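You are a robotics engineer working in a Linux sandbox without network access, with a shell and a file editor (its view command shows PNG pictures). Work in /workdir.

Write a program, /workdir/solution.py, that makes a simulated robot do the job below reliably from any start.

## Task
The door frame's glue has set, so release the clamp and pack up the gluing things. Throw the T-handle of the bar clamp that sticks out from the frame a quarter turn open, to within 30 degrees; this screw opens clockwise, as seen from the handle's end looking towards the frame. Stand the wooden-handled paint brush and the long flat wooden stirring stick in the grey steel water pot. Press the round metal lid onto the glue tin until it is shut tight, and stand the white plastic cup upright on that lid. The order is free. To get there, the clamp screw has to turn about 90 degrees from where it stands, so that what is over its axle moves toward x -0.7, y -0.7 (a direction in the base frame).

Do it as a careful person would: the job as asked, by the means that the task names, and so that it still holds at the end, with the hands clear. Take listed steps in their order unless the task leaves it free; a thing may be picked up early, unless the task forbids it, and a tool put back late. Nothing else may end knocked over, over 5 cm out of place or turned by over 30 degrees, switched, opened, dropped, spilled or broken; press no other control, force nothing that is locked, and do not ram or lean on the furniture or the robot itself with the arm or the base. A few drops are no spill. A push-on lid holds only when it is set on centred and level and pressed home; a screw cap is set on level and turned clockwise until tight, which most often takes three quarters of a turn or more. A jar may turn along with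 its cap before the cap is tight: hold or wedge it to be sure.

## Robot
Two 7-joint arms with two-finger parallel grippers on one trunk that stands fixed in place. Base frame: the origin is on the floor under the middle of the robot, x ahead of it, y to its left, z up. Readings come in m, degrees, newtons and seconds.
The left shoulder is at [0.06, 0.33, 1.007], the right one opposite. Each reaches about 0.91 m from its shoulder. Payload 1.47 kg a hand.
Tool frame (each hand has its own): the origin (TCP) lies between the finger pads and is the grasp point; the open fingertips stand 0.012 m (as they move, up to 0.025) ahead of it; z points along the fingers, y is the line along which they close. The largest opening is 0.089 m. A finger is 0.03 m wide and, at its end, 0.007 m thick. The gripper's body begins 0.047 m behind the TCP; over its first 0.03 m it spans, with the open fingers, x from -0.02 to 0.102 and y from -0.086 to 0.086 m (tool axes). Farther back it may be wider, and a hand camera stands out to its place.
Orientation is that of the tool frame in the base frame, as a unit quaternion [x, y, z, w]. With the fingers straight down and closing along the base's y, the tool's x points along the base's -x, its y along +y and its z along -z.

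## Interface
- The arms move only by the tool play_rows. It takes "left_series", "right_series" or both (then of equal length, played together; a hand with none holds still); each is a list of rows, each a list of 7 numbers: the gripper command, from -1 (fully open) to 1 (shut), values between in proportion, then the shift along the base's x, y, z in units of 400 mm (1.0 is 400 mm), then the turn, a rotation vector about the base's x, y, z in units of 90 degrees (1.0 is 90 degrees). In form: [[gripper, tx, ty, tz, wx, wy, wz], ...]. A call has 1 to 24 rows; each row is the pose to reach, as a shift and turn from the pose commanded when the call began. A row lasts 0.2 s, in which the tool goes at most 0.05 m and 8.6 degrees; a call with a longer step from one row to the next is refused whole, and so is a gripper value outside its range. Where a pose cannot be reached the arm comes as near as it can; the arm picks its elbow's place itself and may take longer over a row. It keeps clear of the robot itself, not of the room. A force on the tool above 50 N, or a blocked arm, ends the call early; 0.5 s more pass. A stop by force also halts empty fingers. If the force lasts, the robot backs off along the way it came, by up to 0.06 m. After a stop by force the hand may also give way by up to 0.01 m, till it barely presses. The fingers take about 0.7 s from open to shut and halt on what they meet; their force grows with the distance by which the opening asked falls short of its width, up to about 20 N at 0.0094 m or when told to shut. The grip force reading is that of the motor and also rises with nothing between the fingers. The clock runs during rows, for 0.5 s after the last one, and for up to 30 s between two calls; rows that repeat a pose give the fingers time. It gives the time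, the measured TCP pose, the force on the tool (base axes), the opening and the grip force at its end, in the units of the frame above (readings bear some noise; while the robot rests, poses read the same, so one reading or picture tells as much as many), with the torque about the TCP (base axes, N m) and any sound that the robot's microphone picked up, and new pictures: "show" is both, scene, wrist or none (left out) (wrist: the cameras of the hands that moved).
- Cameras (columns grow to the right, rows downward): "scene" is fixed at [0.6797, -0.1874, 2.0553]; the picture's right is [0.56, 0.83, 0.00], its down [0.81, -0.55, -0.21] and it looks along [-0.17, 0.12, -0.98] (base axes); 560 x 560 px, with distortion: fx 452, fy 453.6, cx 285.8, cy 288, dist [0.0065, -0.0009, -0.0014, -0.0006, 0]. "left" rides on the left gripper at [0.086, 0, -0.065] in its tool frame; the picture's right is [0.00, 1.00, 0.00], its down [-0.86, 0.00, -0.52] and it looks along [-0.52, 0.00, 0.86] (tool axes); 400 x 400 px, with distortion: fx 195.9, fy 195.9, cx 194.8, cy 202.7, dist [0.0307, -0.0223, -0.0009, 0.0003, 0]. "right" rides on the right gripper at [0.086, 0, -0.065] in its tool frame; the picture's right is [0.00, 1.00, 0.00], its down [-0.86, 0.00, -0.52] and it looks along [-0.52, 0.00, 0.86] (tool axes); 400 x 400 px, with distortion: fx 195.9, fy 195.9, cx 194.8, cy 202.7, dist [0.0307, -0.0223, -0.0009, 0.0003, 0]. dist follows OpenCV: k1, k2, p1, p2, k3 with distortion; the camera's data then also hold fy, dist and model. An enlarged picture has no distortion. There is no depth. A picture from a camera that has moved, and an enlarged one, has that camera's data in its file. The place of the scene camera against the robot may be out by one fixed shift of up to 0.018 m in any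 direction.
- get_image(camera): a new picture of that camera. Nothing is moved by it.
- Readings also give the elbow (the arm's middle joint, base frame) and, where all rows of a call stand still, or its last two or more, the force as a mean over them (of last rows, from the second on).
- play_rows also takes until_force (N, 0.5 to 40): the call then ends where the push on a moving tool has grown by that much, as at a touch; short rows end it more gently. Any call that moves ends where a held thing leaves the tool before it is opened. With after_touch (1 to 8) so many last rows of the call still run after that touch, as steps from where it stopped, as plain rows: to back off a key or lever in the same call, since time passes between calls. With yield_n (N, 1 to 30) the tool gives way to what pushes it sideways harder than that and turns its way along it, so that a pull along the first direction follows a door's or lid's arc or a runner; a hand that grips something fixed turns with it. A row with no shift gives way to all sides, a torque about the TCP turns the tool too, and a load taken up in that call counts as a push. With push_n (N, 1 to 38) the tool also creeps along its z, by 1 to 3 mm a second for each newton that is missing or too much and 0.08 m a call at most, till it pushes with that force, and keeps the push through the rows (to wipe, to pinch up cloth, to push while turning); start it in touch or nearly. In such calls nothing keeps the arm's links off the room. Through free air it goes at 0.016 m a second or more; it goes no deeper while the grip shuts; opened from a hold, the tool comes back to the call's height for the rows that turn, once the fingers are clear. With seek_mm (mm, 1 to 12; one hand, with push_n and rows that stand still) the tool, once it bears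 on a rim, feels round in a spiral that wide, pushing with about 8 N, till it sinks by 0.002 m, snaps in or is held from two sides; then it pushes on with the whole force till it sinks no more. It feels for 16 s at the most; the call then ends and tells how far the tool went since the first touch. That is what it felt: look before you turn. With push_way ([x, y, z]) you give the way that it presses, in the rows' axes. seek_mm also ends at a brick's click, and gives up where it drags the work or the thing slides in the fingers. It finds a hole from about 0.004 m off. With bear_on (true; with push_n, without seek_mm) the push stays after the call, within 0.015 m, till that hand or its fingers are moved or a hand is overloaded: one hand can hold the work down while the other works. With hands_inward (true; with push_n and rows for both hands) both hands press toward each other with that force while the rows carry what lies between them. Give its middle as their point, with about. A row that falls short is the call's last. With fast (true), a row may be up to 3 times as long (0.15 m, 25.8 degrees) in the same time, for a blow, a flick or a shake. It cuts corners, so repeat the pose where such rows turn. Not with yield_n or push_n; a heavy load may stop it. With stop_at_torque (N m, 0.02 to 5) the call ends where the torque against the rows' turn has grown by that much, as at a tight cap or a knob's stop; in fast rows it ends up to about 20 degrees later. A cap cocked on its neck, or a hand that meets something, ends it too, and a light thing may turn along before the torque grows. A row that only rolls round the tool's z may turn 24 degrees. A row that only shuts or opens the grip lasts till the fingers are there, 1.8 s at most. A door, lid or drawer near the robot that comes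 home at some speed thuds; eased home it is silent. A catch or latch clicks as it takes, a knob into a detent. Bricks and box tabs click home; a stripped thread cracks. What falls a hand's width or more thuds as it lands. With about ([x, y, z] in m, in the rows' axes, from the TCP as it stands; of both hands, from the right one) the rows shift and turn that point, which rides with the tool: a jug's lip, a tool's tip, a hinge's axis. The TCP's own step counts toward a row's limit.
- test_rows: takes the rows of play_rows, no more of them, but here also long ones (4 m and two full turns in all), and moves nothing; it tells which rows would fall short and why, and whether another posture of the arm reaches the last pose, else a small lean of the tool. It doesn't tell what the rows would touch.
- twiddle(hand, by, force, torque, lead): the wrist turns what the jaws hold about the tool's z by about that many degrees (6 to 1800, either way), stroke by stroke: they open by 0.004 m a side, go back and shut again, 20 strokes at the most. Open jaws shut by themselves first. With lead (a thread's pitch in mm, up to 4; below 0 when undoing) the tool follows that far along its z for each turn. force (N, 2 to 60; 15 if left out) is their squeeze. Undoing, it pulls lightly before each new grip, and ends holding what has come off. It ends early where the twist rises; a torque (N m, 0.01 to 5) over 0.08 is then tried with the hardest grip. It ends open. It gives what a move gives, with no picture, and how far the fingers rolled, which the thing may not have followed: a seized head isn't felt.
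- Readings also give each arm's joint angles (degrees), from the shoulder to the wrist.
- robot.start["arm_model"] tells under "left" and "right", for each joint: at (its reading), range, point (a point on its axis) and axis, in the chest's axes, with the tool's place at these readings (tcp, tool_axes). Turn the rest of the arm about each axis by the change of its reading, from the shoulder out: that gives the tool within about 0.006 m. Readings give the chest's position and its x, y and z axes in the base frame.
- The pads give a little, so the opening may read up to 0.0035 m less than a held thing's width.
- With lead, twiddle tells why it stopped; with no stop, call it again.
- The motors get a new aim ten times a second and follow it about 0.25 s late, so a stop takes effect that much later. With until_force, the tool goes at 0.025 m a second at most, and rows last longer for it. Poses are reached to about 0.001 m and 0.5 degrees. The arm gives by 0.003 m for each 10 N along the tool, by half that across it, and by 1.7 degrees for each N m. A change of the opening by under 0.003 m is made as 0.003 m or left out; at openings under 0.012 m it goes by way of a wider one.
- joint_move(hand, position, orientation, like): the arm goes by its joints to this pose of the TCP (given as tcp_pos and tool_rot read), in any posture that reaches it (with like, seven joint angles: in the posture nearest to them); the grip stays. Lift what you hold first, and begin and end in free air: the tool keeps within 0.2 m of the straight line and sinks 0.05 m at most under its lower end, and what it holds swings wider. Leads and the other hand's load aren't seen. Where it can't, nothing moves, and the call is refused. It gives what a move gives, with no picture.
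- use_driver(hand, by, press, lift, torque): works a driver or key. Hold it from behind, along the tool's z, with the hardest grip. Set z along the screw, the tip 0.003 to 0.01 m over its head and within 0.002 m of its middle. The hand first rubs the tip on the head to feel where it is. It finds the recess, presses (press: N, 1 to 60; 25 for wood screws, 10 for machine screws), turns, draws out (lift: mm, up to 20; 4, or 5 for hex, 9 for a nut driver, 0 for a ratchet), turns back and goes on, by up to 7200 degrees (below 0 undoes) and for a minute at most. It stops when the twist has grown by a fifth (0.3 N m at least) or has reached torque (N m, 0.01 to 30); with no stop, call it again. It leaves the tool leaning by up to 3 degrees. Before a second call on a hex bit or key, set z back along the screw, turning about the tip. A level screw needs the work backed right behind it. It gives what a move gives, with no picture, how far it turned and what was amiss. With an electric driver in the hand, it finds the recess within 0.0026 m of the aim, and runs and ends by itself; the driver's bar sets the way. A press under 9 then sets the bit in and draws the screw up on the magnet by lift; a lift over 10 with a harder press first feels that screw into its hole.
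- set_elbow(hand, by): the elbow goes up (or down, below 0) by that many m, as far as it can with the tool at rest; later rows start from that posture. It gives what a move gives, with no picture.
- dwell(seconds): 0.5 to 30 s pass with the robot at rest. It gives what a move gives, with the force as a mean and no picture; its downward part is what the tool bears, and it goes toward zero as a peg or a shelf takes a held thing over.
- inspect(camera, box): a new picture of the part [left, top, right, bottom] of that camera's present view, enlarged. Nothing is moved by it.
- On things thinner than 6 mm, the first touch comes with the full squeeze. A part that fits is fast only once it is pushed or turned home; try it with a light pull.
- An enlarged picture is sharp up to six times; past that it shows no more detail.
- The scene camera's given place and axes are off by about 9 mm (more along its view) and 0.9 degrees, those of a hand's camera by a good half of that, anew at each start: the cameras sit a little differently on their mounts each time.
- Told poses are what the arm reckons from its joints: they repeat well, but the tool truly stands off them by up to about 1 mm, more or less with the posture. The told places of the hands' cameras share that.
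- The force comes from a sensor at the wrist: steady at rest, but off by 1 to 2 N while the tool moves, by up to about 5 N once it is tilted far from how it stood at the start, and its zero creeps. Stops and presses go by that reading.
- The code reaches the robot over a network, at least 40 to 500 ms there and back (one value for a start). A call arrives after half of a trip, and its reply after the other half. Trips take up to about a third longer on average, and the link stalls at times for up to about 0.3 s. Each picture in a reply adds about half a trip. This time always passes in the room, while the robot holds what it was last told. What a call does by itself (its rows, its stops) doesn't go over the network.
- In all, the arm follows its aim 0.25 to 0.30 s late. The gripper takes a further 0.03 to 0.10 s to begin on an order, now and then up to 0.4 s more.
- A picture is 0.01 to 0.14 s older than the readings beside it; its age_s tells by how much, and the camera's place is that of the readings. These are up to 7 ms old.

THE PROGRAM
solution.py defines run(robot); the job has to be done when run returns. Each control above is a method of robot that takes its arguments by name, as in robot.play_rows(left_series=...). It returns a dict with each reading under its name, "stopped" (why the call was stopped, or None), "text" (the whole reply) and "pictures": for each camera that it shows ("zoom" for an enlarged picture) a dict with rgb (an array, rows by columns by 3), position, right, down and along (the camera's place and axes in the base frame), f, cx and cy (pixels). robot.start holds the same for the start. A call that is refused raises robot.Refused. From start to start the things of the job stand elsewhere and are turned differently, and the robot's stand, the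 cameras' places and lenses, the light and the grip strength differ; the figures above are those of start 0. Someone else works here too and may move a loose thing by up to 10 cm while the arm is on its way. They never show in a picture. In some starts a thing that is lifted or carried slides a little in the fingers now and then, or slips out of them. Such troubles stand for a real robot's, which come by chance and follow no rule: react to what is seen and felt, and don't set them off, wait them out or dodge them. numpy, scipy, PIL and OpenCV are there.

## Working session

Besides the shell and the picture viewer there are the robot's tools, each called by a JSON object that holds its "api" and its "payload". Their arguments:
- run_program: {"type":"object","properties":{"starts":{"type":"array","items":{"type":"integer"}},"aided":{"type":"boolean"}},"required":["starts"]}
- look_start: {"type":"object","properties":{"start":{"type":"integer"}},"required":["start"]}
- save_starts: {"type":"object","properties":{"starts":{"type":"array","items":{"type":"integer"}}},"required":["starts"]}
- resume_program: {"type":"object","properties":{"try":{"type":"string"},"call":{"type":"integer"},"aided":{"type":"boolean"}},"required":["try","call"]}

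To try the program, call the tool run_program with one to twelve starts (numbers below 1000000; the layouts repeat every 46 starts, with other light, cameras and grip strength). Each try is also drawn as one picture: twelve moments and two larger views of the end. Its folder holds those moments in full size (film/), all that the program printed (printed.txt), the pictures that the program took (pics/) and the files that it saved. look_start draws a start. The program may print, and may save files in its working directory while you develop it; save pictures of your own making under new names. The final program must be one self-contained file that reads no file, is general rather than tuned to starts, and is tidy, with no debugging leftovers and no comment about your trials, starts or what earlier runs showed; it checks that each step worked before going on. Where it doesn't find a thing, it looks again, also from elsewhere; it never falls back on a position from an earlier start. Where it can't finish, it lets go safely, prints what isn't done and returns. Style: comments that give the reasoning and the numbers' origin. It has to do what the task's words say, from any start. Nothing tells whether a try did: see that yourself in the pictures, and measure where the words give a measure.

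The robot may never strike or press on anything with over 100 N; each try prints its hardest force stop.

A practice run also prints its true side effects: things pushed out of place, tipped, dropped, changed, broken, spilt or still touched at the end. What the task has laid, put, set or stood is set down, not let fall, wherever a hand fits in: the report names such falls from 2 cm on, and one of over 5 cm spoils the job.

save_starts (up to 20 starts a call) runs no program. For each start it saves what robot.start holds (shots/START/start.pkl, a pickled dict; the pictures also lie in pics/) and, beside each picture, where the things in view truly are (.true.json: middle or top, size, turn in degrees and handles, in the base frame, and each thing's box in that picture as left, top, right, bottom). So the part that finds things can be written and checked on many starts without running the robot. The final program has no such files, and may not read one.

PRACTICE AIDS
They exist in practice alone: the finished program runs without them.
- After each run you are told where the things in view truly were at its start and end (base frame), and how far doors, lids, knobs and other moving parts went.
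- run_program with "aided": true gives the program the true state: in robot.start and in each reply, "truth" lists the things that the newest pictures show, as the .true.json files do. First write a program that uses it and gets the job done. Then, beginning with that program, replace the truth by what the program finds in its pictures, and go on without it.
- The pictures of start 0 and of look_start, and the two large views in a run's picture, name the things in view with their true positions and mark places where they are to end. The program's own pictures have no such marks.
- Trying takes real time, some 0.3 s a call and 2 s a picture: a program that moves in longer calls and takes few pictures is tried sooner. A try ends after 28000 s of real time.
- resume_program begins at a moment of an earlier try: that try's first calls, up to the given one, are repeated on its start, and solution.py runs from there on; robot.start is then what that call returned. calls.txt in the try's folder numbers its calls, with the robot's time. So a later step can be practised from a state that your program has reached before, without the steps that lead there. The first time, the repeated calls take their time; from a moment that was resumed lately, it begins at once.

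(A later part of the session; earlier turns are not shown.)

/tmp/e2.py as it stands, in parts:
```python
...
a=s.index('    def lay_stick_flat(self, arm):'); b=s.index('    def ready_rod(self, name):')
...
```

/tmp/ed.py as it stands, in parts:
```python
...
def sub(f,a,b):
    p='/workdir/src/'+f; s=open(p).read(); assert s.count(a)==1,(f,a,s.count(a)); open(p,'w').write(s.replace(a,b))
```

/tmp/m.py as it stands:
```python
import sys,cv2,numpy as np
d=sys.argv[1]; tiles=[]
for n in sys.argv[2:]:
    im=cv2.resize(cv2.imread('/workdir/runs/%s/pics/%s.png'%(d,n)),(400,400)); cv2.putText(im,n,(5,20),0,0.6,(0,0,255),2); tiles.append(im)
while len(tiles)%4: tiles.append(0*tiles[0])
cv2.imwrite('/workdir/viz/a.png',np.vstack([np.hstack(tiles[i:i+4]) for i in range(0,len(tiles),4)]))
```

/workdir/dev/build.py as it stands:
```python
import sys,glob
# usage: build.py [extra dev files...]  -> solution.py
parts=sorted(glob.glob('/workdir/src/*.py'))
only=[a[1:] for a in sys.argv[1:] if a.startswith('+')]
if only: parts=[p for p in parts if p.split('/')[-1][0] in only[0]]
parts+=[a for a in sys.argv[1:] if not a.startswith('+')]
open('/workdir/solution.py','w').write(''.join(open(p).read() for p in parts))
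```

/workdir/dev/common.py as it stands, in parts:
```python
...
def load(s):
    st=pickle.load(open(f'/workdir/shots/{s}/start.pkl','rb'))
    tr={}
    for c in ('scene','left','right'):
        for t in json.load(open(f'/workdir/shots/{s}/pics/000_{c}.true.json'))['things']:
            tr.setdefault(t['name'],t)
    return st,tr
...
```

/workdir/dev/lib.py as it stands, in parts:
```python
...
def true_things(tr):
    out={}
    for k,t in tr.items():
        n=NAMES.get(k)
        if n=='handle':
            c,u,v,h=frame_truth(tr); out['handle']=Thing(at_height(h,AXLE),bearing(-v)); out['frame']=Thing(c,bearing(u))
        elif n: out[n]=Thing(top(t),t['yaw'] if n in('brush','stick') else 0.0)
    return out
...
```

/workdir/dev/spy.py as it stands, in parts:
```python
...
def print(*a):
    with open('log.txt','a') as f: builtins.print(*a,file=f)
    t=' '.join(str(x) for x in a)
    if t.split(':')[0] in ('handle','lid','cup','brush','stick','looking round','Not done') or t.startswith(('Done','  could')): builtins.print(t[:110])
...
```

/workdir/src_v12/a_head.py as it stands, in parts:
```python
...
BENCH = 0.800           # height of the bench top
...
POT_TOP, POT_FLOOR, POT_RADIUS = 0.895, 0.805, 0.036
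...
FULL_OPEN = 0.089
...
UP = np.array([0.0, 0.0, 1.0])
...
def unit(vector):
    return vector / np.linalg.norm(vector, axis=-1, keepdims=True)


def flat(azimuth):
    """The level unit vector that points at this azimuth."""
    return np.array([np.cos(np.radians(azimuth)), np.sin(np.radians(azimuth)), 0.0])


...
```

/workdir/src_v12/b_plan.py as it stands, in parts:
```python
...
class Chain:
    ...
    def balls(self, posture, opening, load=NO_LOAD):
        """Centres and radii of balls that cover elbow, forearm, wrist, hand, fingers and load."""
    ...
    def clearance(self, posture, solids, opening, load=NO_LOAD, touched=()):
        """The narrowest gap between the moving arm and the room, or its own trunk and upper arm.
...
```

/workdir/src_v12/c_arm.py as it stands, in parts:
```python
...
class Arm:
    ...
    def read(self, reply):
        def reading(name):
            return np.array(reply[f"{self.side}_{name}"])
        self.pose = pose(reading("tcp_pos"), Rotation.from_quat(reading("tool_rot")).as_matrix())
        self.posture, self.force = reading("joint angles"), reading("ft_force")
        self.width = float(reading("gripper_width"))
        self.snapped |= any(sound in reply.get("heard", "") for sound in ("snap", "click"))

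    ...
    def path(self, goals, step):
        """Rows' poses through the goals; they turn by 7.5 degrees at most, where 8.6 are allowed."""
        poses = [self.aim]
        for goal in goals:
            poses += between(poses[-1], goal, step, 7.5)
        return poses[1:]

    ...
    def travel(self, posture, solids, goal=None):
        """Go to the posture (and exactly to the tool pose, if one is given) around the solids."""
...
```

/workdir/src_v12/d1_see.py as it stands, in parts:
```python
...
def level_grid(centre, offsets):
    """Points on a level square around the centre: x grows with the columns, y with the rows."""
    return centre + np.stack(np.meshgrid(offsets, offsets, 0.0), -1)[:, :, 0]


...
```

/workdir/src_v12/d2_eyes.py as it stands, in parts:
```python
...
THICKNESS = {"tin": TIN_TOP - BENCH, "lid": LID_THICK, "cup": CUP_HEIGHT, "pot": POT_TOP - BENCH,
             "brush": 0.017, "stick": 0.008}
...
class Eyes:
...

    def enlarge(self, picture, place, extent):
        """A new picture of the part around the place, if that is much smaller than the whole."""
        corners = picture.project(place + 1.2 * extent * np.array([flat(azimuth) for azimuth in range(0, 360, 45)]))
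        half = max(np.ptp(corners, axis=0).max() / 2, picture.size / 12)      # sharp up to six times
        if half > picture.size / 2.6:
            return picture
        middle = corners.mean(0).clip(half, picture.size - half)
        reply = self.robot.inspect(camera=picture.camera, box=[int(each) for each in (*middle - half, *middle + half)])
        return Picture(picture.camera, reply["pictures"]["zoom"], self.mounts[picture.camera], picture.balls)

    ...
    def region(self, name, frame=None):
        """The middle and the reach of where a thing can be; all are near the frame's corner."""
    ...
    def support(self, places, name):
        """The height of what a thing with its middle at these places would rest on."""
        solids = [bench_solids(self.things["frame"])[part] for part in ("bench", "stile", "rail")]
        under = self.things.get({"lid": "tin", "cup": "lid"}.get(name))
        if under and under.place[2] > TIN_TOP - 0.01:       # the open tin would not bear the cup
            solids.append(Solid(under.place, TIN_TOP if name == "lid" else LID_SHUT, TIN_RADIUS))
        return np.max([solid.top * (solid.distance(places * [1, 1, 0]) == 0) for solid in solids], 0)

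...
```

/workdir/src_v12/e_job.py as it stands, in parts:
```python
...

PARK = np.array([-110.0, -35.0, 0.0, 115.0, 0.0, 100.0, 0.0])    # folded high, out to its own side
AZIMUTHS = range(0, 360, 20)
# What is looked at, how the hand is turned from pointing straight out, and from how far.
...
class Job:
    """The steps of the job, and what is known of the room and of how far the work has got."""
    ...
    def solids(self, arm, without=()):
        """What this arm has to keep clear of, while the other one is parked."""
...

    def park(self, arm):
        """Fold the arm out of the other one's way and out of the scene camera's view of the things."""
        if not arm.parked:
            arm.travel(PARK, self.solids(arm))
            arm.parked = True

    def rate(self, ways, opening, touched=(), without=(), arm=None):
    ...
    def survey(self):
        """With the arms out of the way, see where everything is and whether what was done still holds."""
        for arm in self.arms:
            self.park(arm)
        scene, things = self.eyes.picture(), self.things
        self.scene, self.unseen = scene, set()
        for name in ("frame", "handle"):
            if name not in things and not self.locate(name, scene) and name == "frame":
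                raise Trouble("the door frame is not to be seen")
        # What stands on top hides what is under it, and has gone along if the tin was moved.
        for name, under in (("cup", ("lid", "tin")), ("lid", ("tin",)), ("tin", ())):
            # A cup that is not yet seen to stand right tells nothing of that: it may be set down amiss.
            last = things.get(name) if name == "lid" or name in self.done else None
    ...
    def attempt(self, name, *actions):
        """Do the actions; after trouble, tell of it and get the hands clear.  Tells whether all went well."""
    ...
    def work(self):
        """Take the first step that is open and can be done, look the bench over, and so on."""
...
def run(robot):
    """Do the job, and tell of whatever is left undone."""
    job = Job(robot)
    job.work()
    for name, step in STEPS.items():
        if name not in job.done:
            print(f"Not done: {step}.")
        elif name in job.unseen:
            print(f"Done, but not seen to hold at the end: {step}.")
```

View /workdir/viz/a.png

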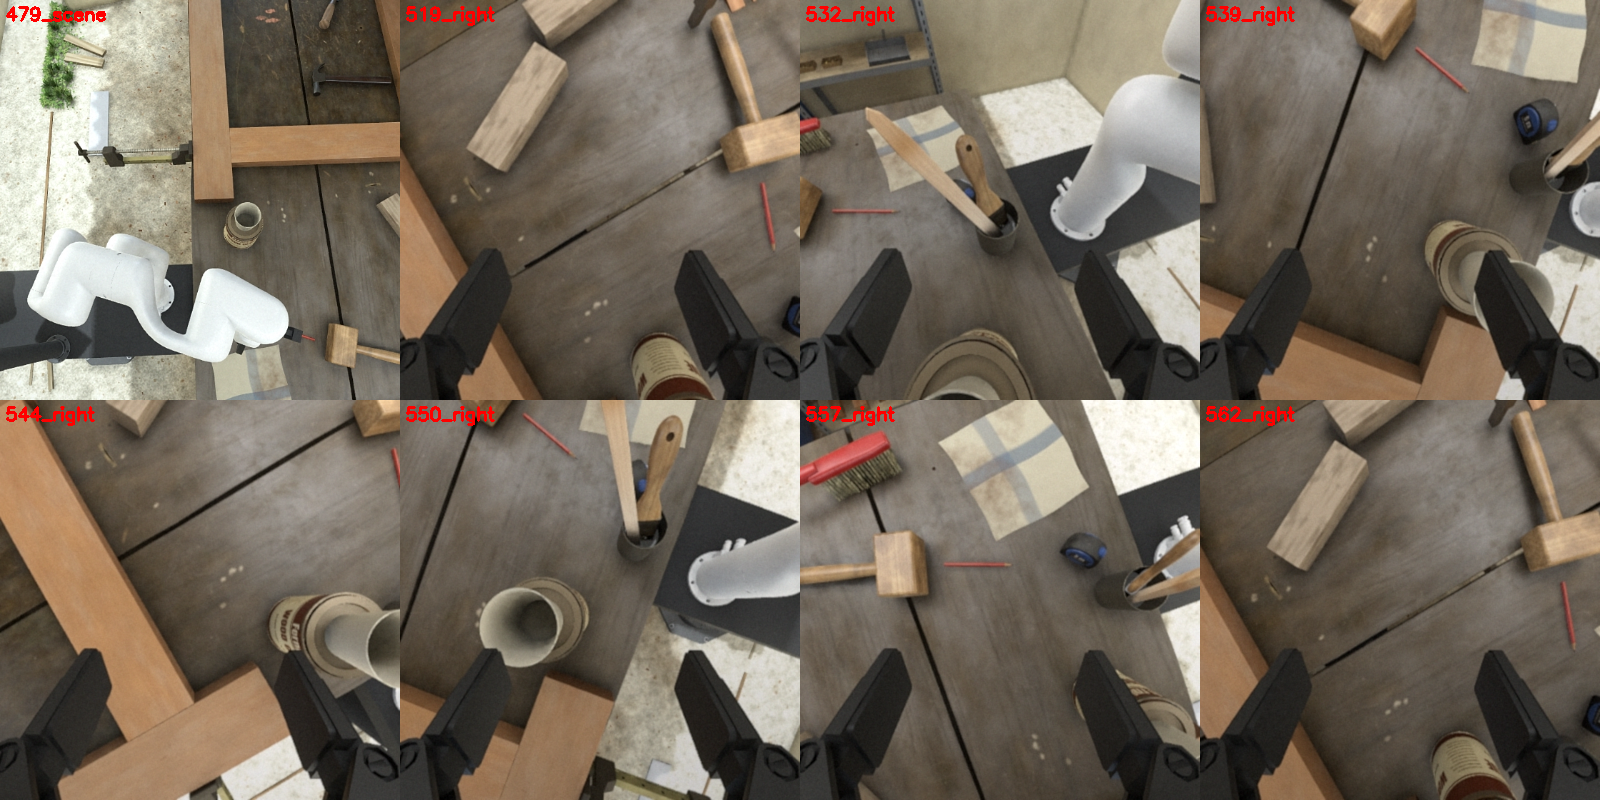

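```bash
cd /workdir; cat > dev/t49.py <<'E'
import sys; sys.path.insert(0,'/workdir/dev')
from lib import *
exec(open('/workdir/src/e_job.py').read())
class Rb:
    Refused=KeyError
def hid(eye,balls,pts):
    c,r=balls; rays=unit(pts-eye); d=c-eye
    return ((rays@d.T)>np.sqrt((d*d).sum(1)-r**2)).any(1)
C=[PARK]+[np.array(p,float) for p in ([-130,-35,0,115,0,100,0],[-150,-35,0,115,0,100,0],[-165,-35,0,115,0,100,0],[-110,-55,0,100,0,100,0],[-130,-55,0,100,0,100,0],[-110,-35,0,70,0,60,0],[-135,-20,0,115,0,100,0],[-150,-10,0,115,0,100,0])]
rows=[]
for s in range(46):
    st,tr=load(s); r=Rb(); r.start=st; j=Job(r); j.things.update(true_things(tr)); a=j.arms[0]
    eye=np.array(st['pictures']['scene']['position']); T=j.things
    pot=T['pot'].place
    col=np.array([pot+h*UP+0.45*h*flat(az)+0.036*flat(az) for h in (0,0.05,0.1,0.15,0.2) for az in range(0,360,30)])
    c,re=j.eyes.region('pot'); g=level_grid(c,np.arange(-0.35,0.36,0.03)).reshape(-1,3); g=g[j.eyes.support(g,'pot')==BENCH]
    row=[]
    for p in C:
        b=a.chain.balls(p,FULL_OPEN); gap=float(a.chain.clearance(p[None],j.solids(a),FULL_OPEN)[0])
        row.append((hid(eye,b,col).mean(),hid(eye,b,g).mean(),gap))
    rows.append(row)
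    if max(row[0][:2])>0.0: print(s,eye.round(2),' '.join('%.2f/%.2f'%x[:2] for x in row))
rows=np.array(rows); print(rows.max(0).T); print(rows.mean(0).T); print(rows[:,:,2].min(0)); print(a.chain.low,a.chain.high)
E
python3 dev/t49.py
```

```text
2 [ 0.3  -0.52  2.02] 0.00/0.00 0.00/0.00 0.00/0.00 0.00/0.00 0.00/0.00 0.00/0.00 0.00/0.00 0.00/0.00 0.00/0.00
3 [ 0.39 -0.54  2.1 ] 0.02/0.00 0.00/0.00 0.00/0.00 0.00/0.00 0.00/0.00 0.00/0.00 0.00/0.00 0.00/0.00 0.00/0.00
10 [ 0.37 -0.82  2.  ] 0.00/0.00 0.00/0.00 0.00/0.00 0.00/0.00 0.00/0.00 0.00/0.00 0.00/0.00 0.00/0.00 0.00/0.00
25 [-0.08 -0.57  2.01] 0.83/0.16 0.30/0.06 0.00/0.00 0.00/0.00 0.25/0.02 0.07/0.00 0.15/0.08 0.03/0.04 0.00/0.00
[[0.833 0.3   0.    0.    0.25  0.067 0.15  0.033 0.   ]
 [0.159 0.063 0.    0.    0.022 0.    0.079 0.045 0.   ]
 [0.142 0.182 0.22  0.22  0.105 0.178 0.13  0.209 0.218]]
[[0.018 0.007 0.    0.    0.005 0.001 0.003 0.001 0.   ]
 [0.004 0.001 0.    0.    0.    0.    0.002 0.001 0.   ]
 [0.142 0.182 0.219 0.22  0.105 0.178 0.129 0.196 0.186]]
[0.141 0.182 0.203 0.219 0.105 0.177 0.129 0.142 0.123]
[-175. -116. -175.   -3. -175.  -95. -175.] [175. 118. 175. 181. 175. 178. 175.]
```

```bash
cd /workdir; grep -n "park" src/*.py dev/fake.py dev/spy.py dev/drop*.py | grep -v "^src/e_job.py.*parked" ; grep -n "def unit" -A3 src/a_head.py; python3 - <<'E'
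exec(open('/tmp/ed.py').read())
sub('e_job.py','''PARK = np.array([-110.0, -35.0, 0.0, 115.0, 0.0, 100.0, 0.0])    # folded high, out to its own side
''','''# A parked arm is folded high and swung out to its own side, or farther back if it hides things there.
PARKS = [np.array([swing, -35.0, 0.0, 115.0, 0.0, 100.0, 0.0]) for swing in (-110.0, -130.0, -150.0)]
''')
sub('e_job.py','''    def park(self, arm):
        """Fold the arm out of the other one's way and out of the scene camera's view of the things."""
        if not arm.parked:
            arm.travel(PARK, self.solids(arm))
            arm.parked = True
''','''    def park(self, *arms):
        """Fold the arms out of each other's way and out of the scene camera's view of the things."""
        for arm in arms:
            if not arm.parked:
                arm.travel(min(PARKS, key=lambda posture: self.eyes.hidden_by(arm, posture)), self.solids(arm))
                arm.parked = True
''')
sub('e_job.py','''        for arm in self.arms:
            self.park(arm)
        scene,''','''        self.park(*self.arms)
        scene,''')
sub('e_job.py','''    job.work()
''','''    job.work()
    job.attempt("parking", lambda: job.park(*job.arms))
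''')
sub('d2_eyes.py','''    def enlarge(self, picture, place, extent):
''','''    def hidden_by(self, arm, posture):
        """How much an arm in this posture would hide of the things, and of the 0.2 m that rods rise over the pot."""
        eye = np.array(self.robot.start["pictures"]["scene"]["position"])
        points = [thing.place + height * UP for name, thing in self.things.items() if name in THICKNESS
                  for height in ((0.0, 0.1, 0.2) if name == "pot" else (0.0,))]
        centres, radii = arm.chain.balls(posture, FULL_OPEN)
        misses = np.linalg.norm(np.cross(unit(np.reshape(points, (-1, 1, 3)) - eye), centres - eye), axis=-1)
        return np.sum(misses < radii + POT_RADIUS)

    def enlarge(self, picture, place, extent):
''')
E
cat > dev/t50.py <<'E'
import sys; sys.path.insert(0,'/workdir/dev')
from lib import *
exec(open('/workdir/src/e_job.py').read())
class Rb:
    Refused=KeyError
for s in range(46):
    st,tr=load(s); r=Rb(); r.start=st; j=Job(r)
    e0=[j.eyes.hidden_by(j.arms[0],p) for p in PARKS]
    j.things.update(true_things(tr))
    h=[[int(j.eyes.hidden_by(a,p)) for p in PARKS] for a in j.arms]
    if np.any(h) or s==0: print(s,e0,h,[round(float(a.chain.clearance(PARKS[2][None],j.solids(a),FULL_OPEN)[0]),2) for a in j.arms])
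E
python3 dev/t50.py; sed -n 1,149p src/a_head.py
```

```text
src/c_arm.py:15:        self.parked = False
src/c_arm.py:43:        self.parked = False
src/c_arm.py:106:        self.aim, self.parked = self.pose, False
src/e_job.py:161:    def park(self, arm):
src/e_job.py:184:            self.park(self.arms[1 - self.arms.index(arm)])
src/e_job.py:257:            self.park(arm)
src/e_job.py:321:        self.park(arm)
dev/fake.py:20:        s.parked=False
dev/fake.py:29:        s.robot.swing+=np.abs(q-s.posture).max(); s.posture=q; s.pose=s.aim=s.chain.forward(q)[0] if goal is None else goal; s.parked=False
dev/fake.py:36:        for arm in s.arms: s.park(arm)
56:def unit(vector):
57-    return vector / np.linalg.norm(vector, axis=-1, keepdims=True)
58-
59-
0 [np.int64(0), np.int64(0), np.int64(0)] [[0, 0, 0], [0, 0, 0]] [0.22, 0.22]
25 [np.int64(0), np.int64(0), np.int64(0)] [[24, 3, 0], [0, 0, 0]] [0.22, 0.22]
"""Release the bar clamp and pack up the gluing things.

The job is done in this order: clamp, lid, cup, brush, stick.  Brush and stick come last because
they stand tall in the pot and would be in the way of the other work; the wide brush goes in first.

Each step looks for its things, plans with a model of the arms and the room, looks again from
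close by just before it touches anything, and checks the outcome.  A step that goes wrong is
begun again from a fresh look.  Lengths are in metres, angles in degrees, forces in newtons.
"""
from contextlib import suppress
from dataclasses import dataclass, field, replace
from functools import lru_cache
from itertools import product

import cv2
import numpy as np
from scipy.optimize import least_squares
from scipy.spatial.transform import Rotation

# Sizes of the workplace and its things, measured in rectified pictures and by touch.
BENCH = 0.800           # height of the bench top
FRAME = 0.843           # height of the door frame's upper face
STILE_WIDTH = 0.139     # the frame's member that lies along the bench's edge
BENCH_MARGIN = 0.012    # by this much the bench reaches past the stile
AXLE = 0.824            # height of the clamp screw
BAR_HALF, BAR_RADIUS = 0.077, 0.0065        # the T-handle's cross bar
TIN_TOP, TIN_RADIUS = 0.938, 0.059
LID_THICK, LID_RADIUS = 0.007, 0.055
LID_SHUT = TIN_TOP + 0.004                  # the lid's upper face when it is pressed home
CUP_HEIGHT, CUP_RADIUS = 0.075, 0.038
CUP_AXIS, CUP_SLOPE = 0.034, 7.0            # of the tapered cup on its side: its middle's height, its axis' rise
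POT_TOP, POT_FLOOR, POT_RADIUS = 0.895, 0.805, 0.036
ON_EDGE = BENCH + 0.05  # the top of a brush that has fallen so as to stand on its narrow side

# The gripper.  Its fingers swing on links, so the tips advance as they shut.
FULL_OPEN = 0.089
TIP_BY_OPENING = ([0.0, 0.02, 0.03, 0.045, 0.06, 0.07, 0.08, 0.089],
                  [0.0242, 0.0253, 0.025, 0.0238, 0.0211, 0.0189, 0.0158, 0.0124])
FINGER_HALF = 0.015     # half a finger's width
CAMERA_PLACE = np.array([0.086, 0.0, -0.065])       # in the tool frame
CAMERA_LEAN = 31.2      # the hand camera looks this far off the tool's z, toward the fingers

UP = np.array([0.0, 0.0, 1.0])


class Trouble(Exception):
    """Something did not go as planned; the step has to begin again from a new look."""


class NoRoute(Trouble):
    """The arm cannot get there.  Nothing has touched anything."""


# ---------------------------------------------------------------------------------- geometry

def unit(vector):
    return vector / np.linalg.norm(vector, axis=-1, keepdims=True)


def flat(azimuth):
    """The level unit vector that points at this azimuth."""
    return np.array([np.cos(np.radians(azimuth)), np.sin(np.radians(azimuth)), 0.0])


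def bearing(vector):
    return float(np.degrees(np.arctan2(vector[1], vector[0])))


def wrap(angle):
    return (angle + 180.0) % 360.0 - 180.0


def at_height(place, height):
    return np.array([place[0], place[1], height])


def apart(first, second):
    """Distance of two places as seen from above."""
    return float(np.hypot(first[0] - second[0], first[1] - second[1]))


def turn(rotation_vector):
    return Rotation.from_rotvec(rotation_vector, degrees=True).as_matrix()


def pose(place, axes):
    """A 4 x 4 transform; stacks of places and axes give a stack of them."""
    result = np.zeros(np.shape(place)[:-1] + (4, 4))
    result[..., :3, :3], result[..., :3, 3], result[..., 3, 3] = axes, place, 1.0
    return result


def apply(transform, points):
    """Carry points (n x 3) by a transform, or by each of a stack of transforms."""
    return points @ np.swapaxes(transform[..., :3, :3], -1, -2) + transform[..., None, :3, 3]


def shifted(transform, shift):
    return pose(transform[:3, 3] + shift, transform[:3, :3])


def backed(transform, distance):
    """The tool's pose drawn back along its fingers."""
    return shifted(transform, -distance * transform[:3, 2])


def hand_pose(place, azimuth, tilt, roll=0.0):
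    """Fingers tilted from straight down toward the azimuth; with no roll the camera leads."""
    ahead, tilt = flat(azimuth), np.radians(tilt)
    x = ahead * np.cos(tilt) + UP * np.sin(tilt)
    z = ahead * np.sin(tilt) - UP * np.cos(tilt)
    return pose(place, np.column_stack([x, np.cross(z, x), z]) @ turn(roll * UP))


def tip_ahead(opening):
    return float(np.interp(opening, *TIP_BY_OPENING))


def between(start, end, step, angle):
    """Evenly spaced poses from start (left out) to end; both may be stacks of poses."""
    shift = end[..., :3, 3] - start[..., :3, 3]
    swing = Rotation.from_matrix(end[..., :3, :3] @ np.swapaxes(start[..., :3, :3], -1, -2))
    swing = swing.as_rotvec(degrees=True)
    count = max(np.linalg.norm(shift, axis=-1).max() / step,
                np.linalg.norm(swing, axis=-1).max() / angle)
    shares = np.linspace(0.0, 1.0, int(count) + 2)[1:]
    return [pose(start[..., :3, 3] + share * shift, turn(share * swing) @ start[..., :3, :3])
            for share in shares]


@dataclass
class Thing:
    """Where a thing was last seen: the middle of its upper face, and the way that it points."""
    place: np.ndarray
    azimuth: float = 0.0
    state: str = ""     # after a slip: "fallen" on its side, where a cup's place is on its axis, or "upturned"

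    @property
    def along(self):
        return flat(self.azimuth)

    @property
    def across(self):
        """The level direction to its left."""
        return flat(self.azimuth + 90.0)

    @property
    def pose(self):
        return pose(self.place, turn(self.azimuth * UP))
```

```bash
cd /workdir; python3 dev/build.py; awk 'length>120' solution.py; OMP_NUM_THREADS=1 python3 dev/fake.py 25 2 3 | cut -c1-250; python3 dev/build.py
```

```text
25 ok 8s 2085 r:0.6(30,0.0,-90) r:0.3(0.0,320,0.0) r:0.0(0.0,320,0.0) r:0.9(0.03,) r:0.3(0.0,80,0.0) r:0.0(80,) r:1.0(0.0,35,0.0) brush r:2.3(1,-0.06,0.03,30) r:0.7(280,) stick r:1.6(-1,-0.07,0.02,45) r:0.8(280,)
2 ok 7s 1820 r:0.6(30,0.0,90) r:0.3(0.0,320,0.0) r:0.0(0.0,320,0.0) r:0.8(0.03,) r:0.3(0.0,100,0.0) r:0.0(100,) r:1.1(20,35,0.0) brush r:0.9(1,-0.06,0.03,30) r:0.8(280,) stick r:1.6(-1,-0.07,0.02,30) r:1.2(280,)
3 ok 8s 1830 r:0.6(30,0.0,90) r:0.3(0.0,320,0.0) r:0.0(0.0,320,0.0) r:0.8(0.03,) r:0.3(0.0,100,0.0) r:0.1(100,) r:0.9(20,35,0.0) brush r:0.8(1,-0.06,0.03,30) r:0.5(340,) stick r:2.0(1,-0.07,0.02,15) r:0.6(340,)
```

{"api": "run_program", "payload": {"starts": [623,669], "aided": true}}

```text
start 623: the program ran to its end; ended at 444 s after 267 calls; force stops 0; side effects: none; picture: runs/066_start623/film.png
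truly, at the start (base frame, m): clamp screw middle [0.577, -0.172, 0.824], turned to -0.0 degrees (shut -5400.0, open 1980.0); paint brush middle [0.059, -0.739, 0.808], turned 57.0 degrees; brush water pot middle [0.067, -0.54, 0.847], turned -13.0 degrees; glue tin middle [0.257, -0.633, 0.869], turned 8.0 degrees; stirring stick middle [0.263, -0.915, 0.804], turned 65.0 degrees; glue cup middle [0.412, -0.854, 0.838], turned 1.0 degrees; tin lid middle [0.41, -0.58, 0.847], turned 0.0 degrees; clamp jaw middle [0.576, -0.433, 0.784], slid to -0.0 (shut -0.06, open 0.022)
truly, at the end (base frame, m): clamp screw middle [0.577, -0.173, 0.824], turned to 89.1 degrees (shut -5400.0, open 1980.0); paint brush middle [0.067, -0.519, 0.908], turned -89.0 degrees; brush water pot middle [0.067, -0.54, 0.847], turned -13.0 degrees; glue tin middle [0.257, -0.633, 0.869], turned 8.0 degrees; stirring stick middle [0.03, -0.526, 0.944], turned 139.0 degrees; glue cup middle [0.257, -0.628, 0.98], turned 1.0 degrees; tin lid middle [0.257, -0.633, 0.938], turned -25.0 degrees; tape measure middle [-0.03, -0.58, 0.833], turned 40.0 degrees; red pencil middle [-0.083, -0.787, 0.803], turned 70.0 degrees; cotton rag middle [-0.248, -0.638, 0.801], its own corners [[-0.347, -0.773, 0.801], [-0.113, -0.729, 0.801], [-0.153, -0.511, 0.801], [-0.386, -0.555, 0.801]], 100% lying open
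truly, parts that move: clamp screw turns from -5400 (shut) to 1980 (open) degrees: -0 at the start, -0 to 89.1 on the way, 89.1 at the end; clamp jaw slides from -60 (shut) to 22 (open) mm: -0 at the start, -0 to 1 on the way, 1 at the end

start 669: the program ran to its end; ended at 342 s after 313 calls; force stops 0; side effects: none; picture: runs/066_start669/film.png
truly, at the start (base frame, m): clamp screw middle [0.577, -0.172, 0.824], turned to -0.0 degrees (shut -5400.0, open 1980.0); paint brush middle [0.059, -0.739, 0.808], turned 57.0 degrees; brush water pot middle [0.067, -0.54, 0.847], turned -13.0 degrees; glue tin middle [0.257, -0.633, 0.869], turned 8.0 degrees; stirring stick middle [0.263, -0.915, 0.804], turned 65.0 degrees; glue cup middle [0.412, -0.854, 0.838], turned 1.0 degrees; tin lid middle [0.41, -0.58, 0.847], turned 0.0 degrees; clamp jaw middle [0.576, -0.433, 0.784], slid to -0.0 (shut -0.06, open 0.022)
truly, at the end (base frame, m): clamp screw middle [0.577, -0.173, 0.824], turned to 88.9 degrees (shut -5400.0, open 1980.0); paint brush middle [0.067, -0.519, 0.908], turned -90.0 degrees; brush water pot middle [0.067, -0.54, 0.847], turned -13.0 degrees; glue tin middle [0.257, -0.633, 0.869], turned 8.0 degrees; stirring stick middle [0.031, -0.523, 0.943], turned 135.0 degrees; glue cup middle [0.256, -0.631, 0.98], turned 1.0 degrees; tin lid middle [0.257, -0.633, 0.938], turned -24.0 degrees; tape measure middle [-0.03, -0.58, 0.833], turned 40.0 degrees; red pencil middle [-0.083, -0.787, 0.803], turned 70.0 degrees; cotton rag middle [-0.248, -0.638, 0.801], its own corners [[-0.347, -0.773, 0.801], [-0.113, -0.729, 0.801], [-0.153, -0.511, 0.801], [-0.386, -0.555, 0.801]], 100% lying open
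truly, parts that move: clamp screw turns from -5400 (shut) to 1980 (open) degrees: -0 at the start, -0 to 88.9 on the way, 88.9 at the end; clamp jaw slides from -60 (shut) to 22 (open) mm: -0 at the start, -0 to 1 on the way, 1 at the end
stick: the fingers missed the stick
```

```bash
cd /workdir; for d in 066_start669 065_start1134; do ls runs/$d/pics | grep -v zoom | grep png | tail -22 | tr '\n' ' '; echo; done
```

```text
205_scene.png 212_right.png 216_scene.png 225_right.png 228_right.png 236_right.png 248_scene.png 250_right.png 254_right.png 255_scene.png 261_scene.png 273_right.png 275_right.png 287_scene.png 298_right.png 300_right.png 309_right.png 317_scene.png 319_right.png 323_right.png 324_scene.png 332_scene.png 
266_right.png 277_scene.png 279_right.png 283_right.png 284_scene.png 293_scene.png 307_right.png 309_right.png 321_scene.png 335_right.png 337_right.png 346_right.png 357_scene.png 362_right.png 365_right.png 366_scene.png 369_right.png 377_scene.png 379_right.png 383_right.png 384_scene.png 392_scene.png 
```

```bash
cd /workdir; python3 /tmp/m.py 066_start669 261_scene 273_right 275_right 287_scene 298_right 300_right; cp viz/a.png viz/b.png; python3 /tmp/m.py 065_start1134 293_scene 307_right 309_right 321_scene; python3 -c "
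import cv2,numpy as np
a,b=cv2.imread('viz/b.png'),cv2.imread('viz/a.png'); cv2.imwrite('viz/a.png',np.vstack([a[:400],b]))"; sed -n '256,272p' runs/066_start669/calls.txt | cut -c1-150
```

```text
256 283.5 s joint_move
257 285.3 s joint_move
258 287.1 s joint_move
259 287.2 s get_image
260 287.4 s inspect
261 288.2 s inspect
262 288.4 s inspect
263 289.0 s inspect
264 289.2 s inspect
265 289.4 s inspect
266 290.1 s inspect
267 292.9 s play_rows
268 295.2 s joint_move
269 295.3 s test_rows
270 295.4 s get_image
271 297.0 s play_rows
272 297.1 s get_image
```

View /workdir/viz/a.png

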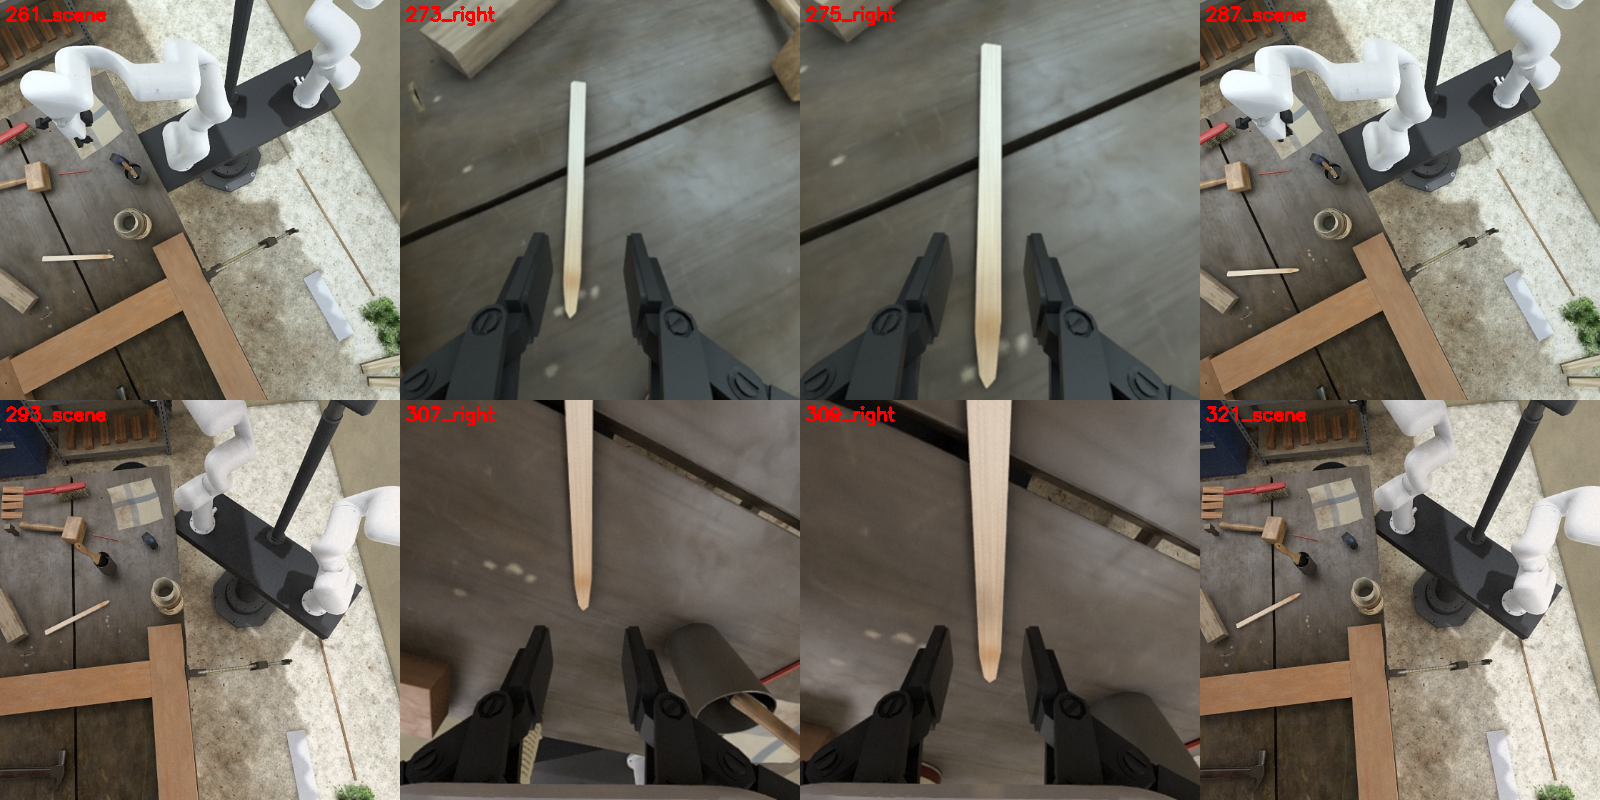

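```bash
cd /workdir; cp solution.py solution_v13.py; rm -rf src_v13; cp -r src src_v13
```

```text
(no output)
```

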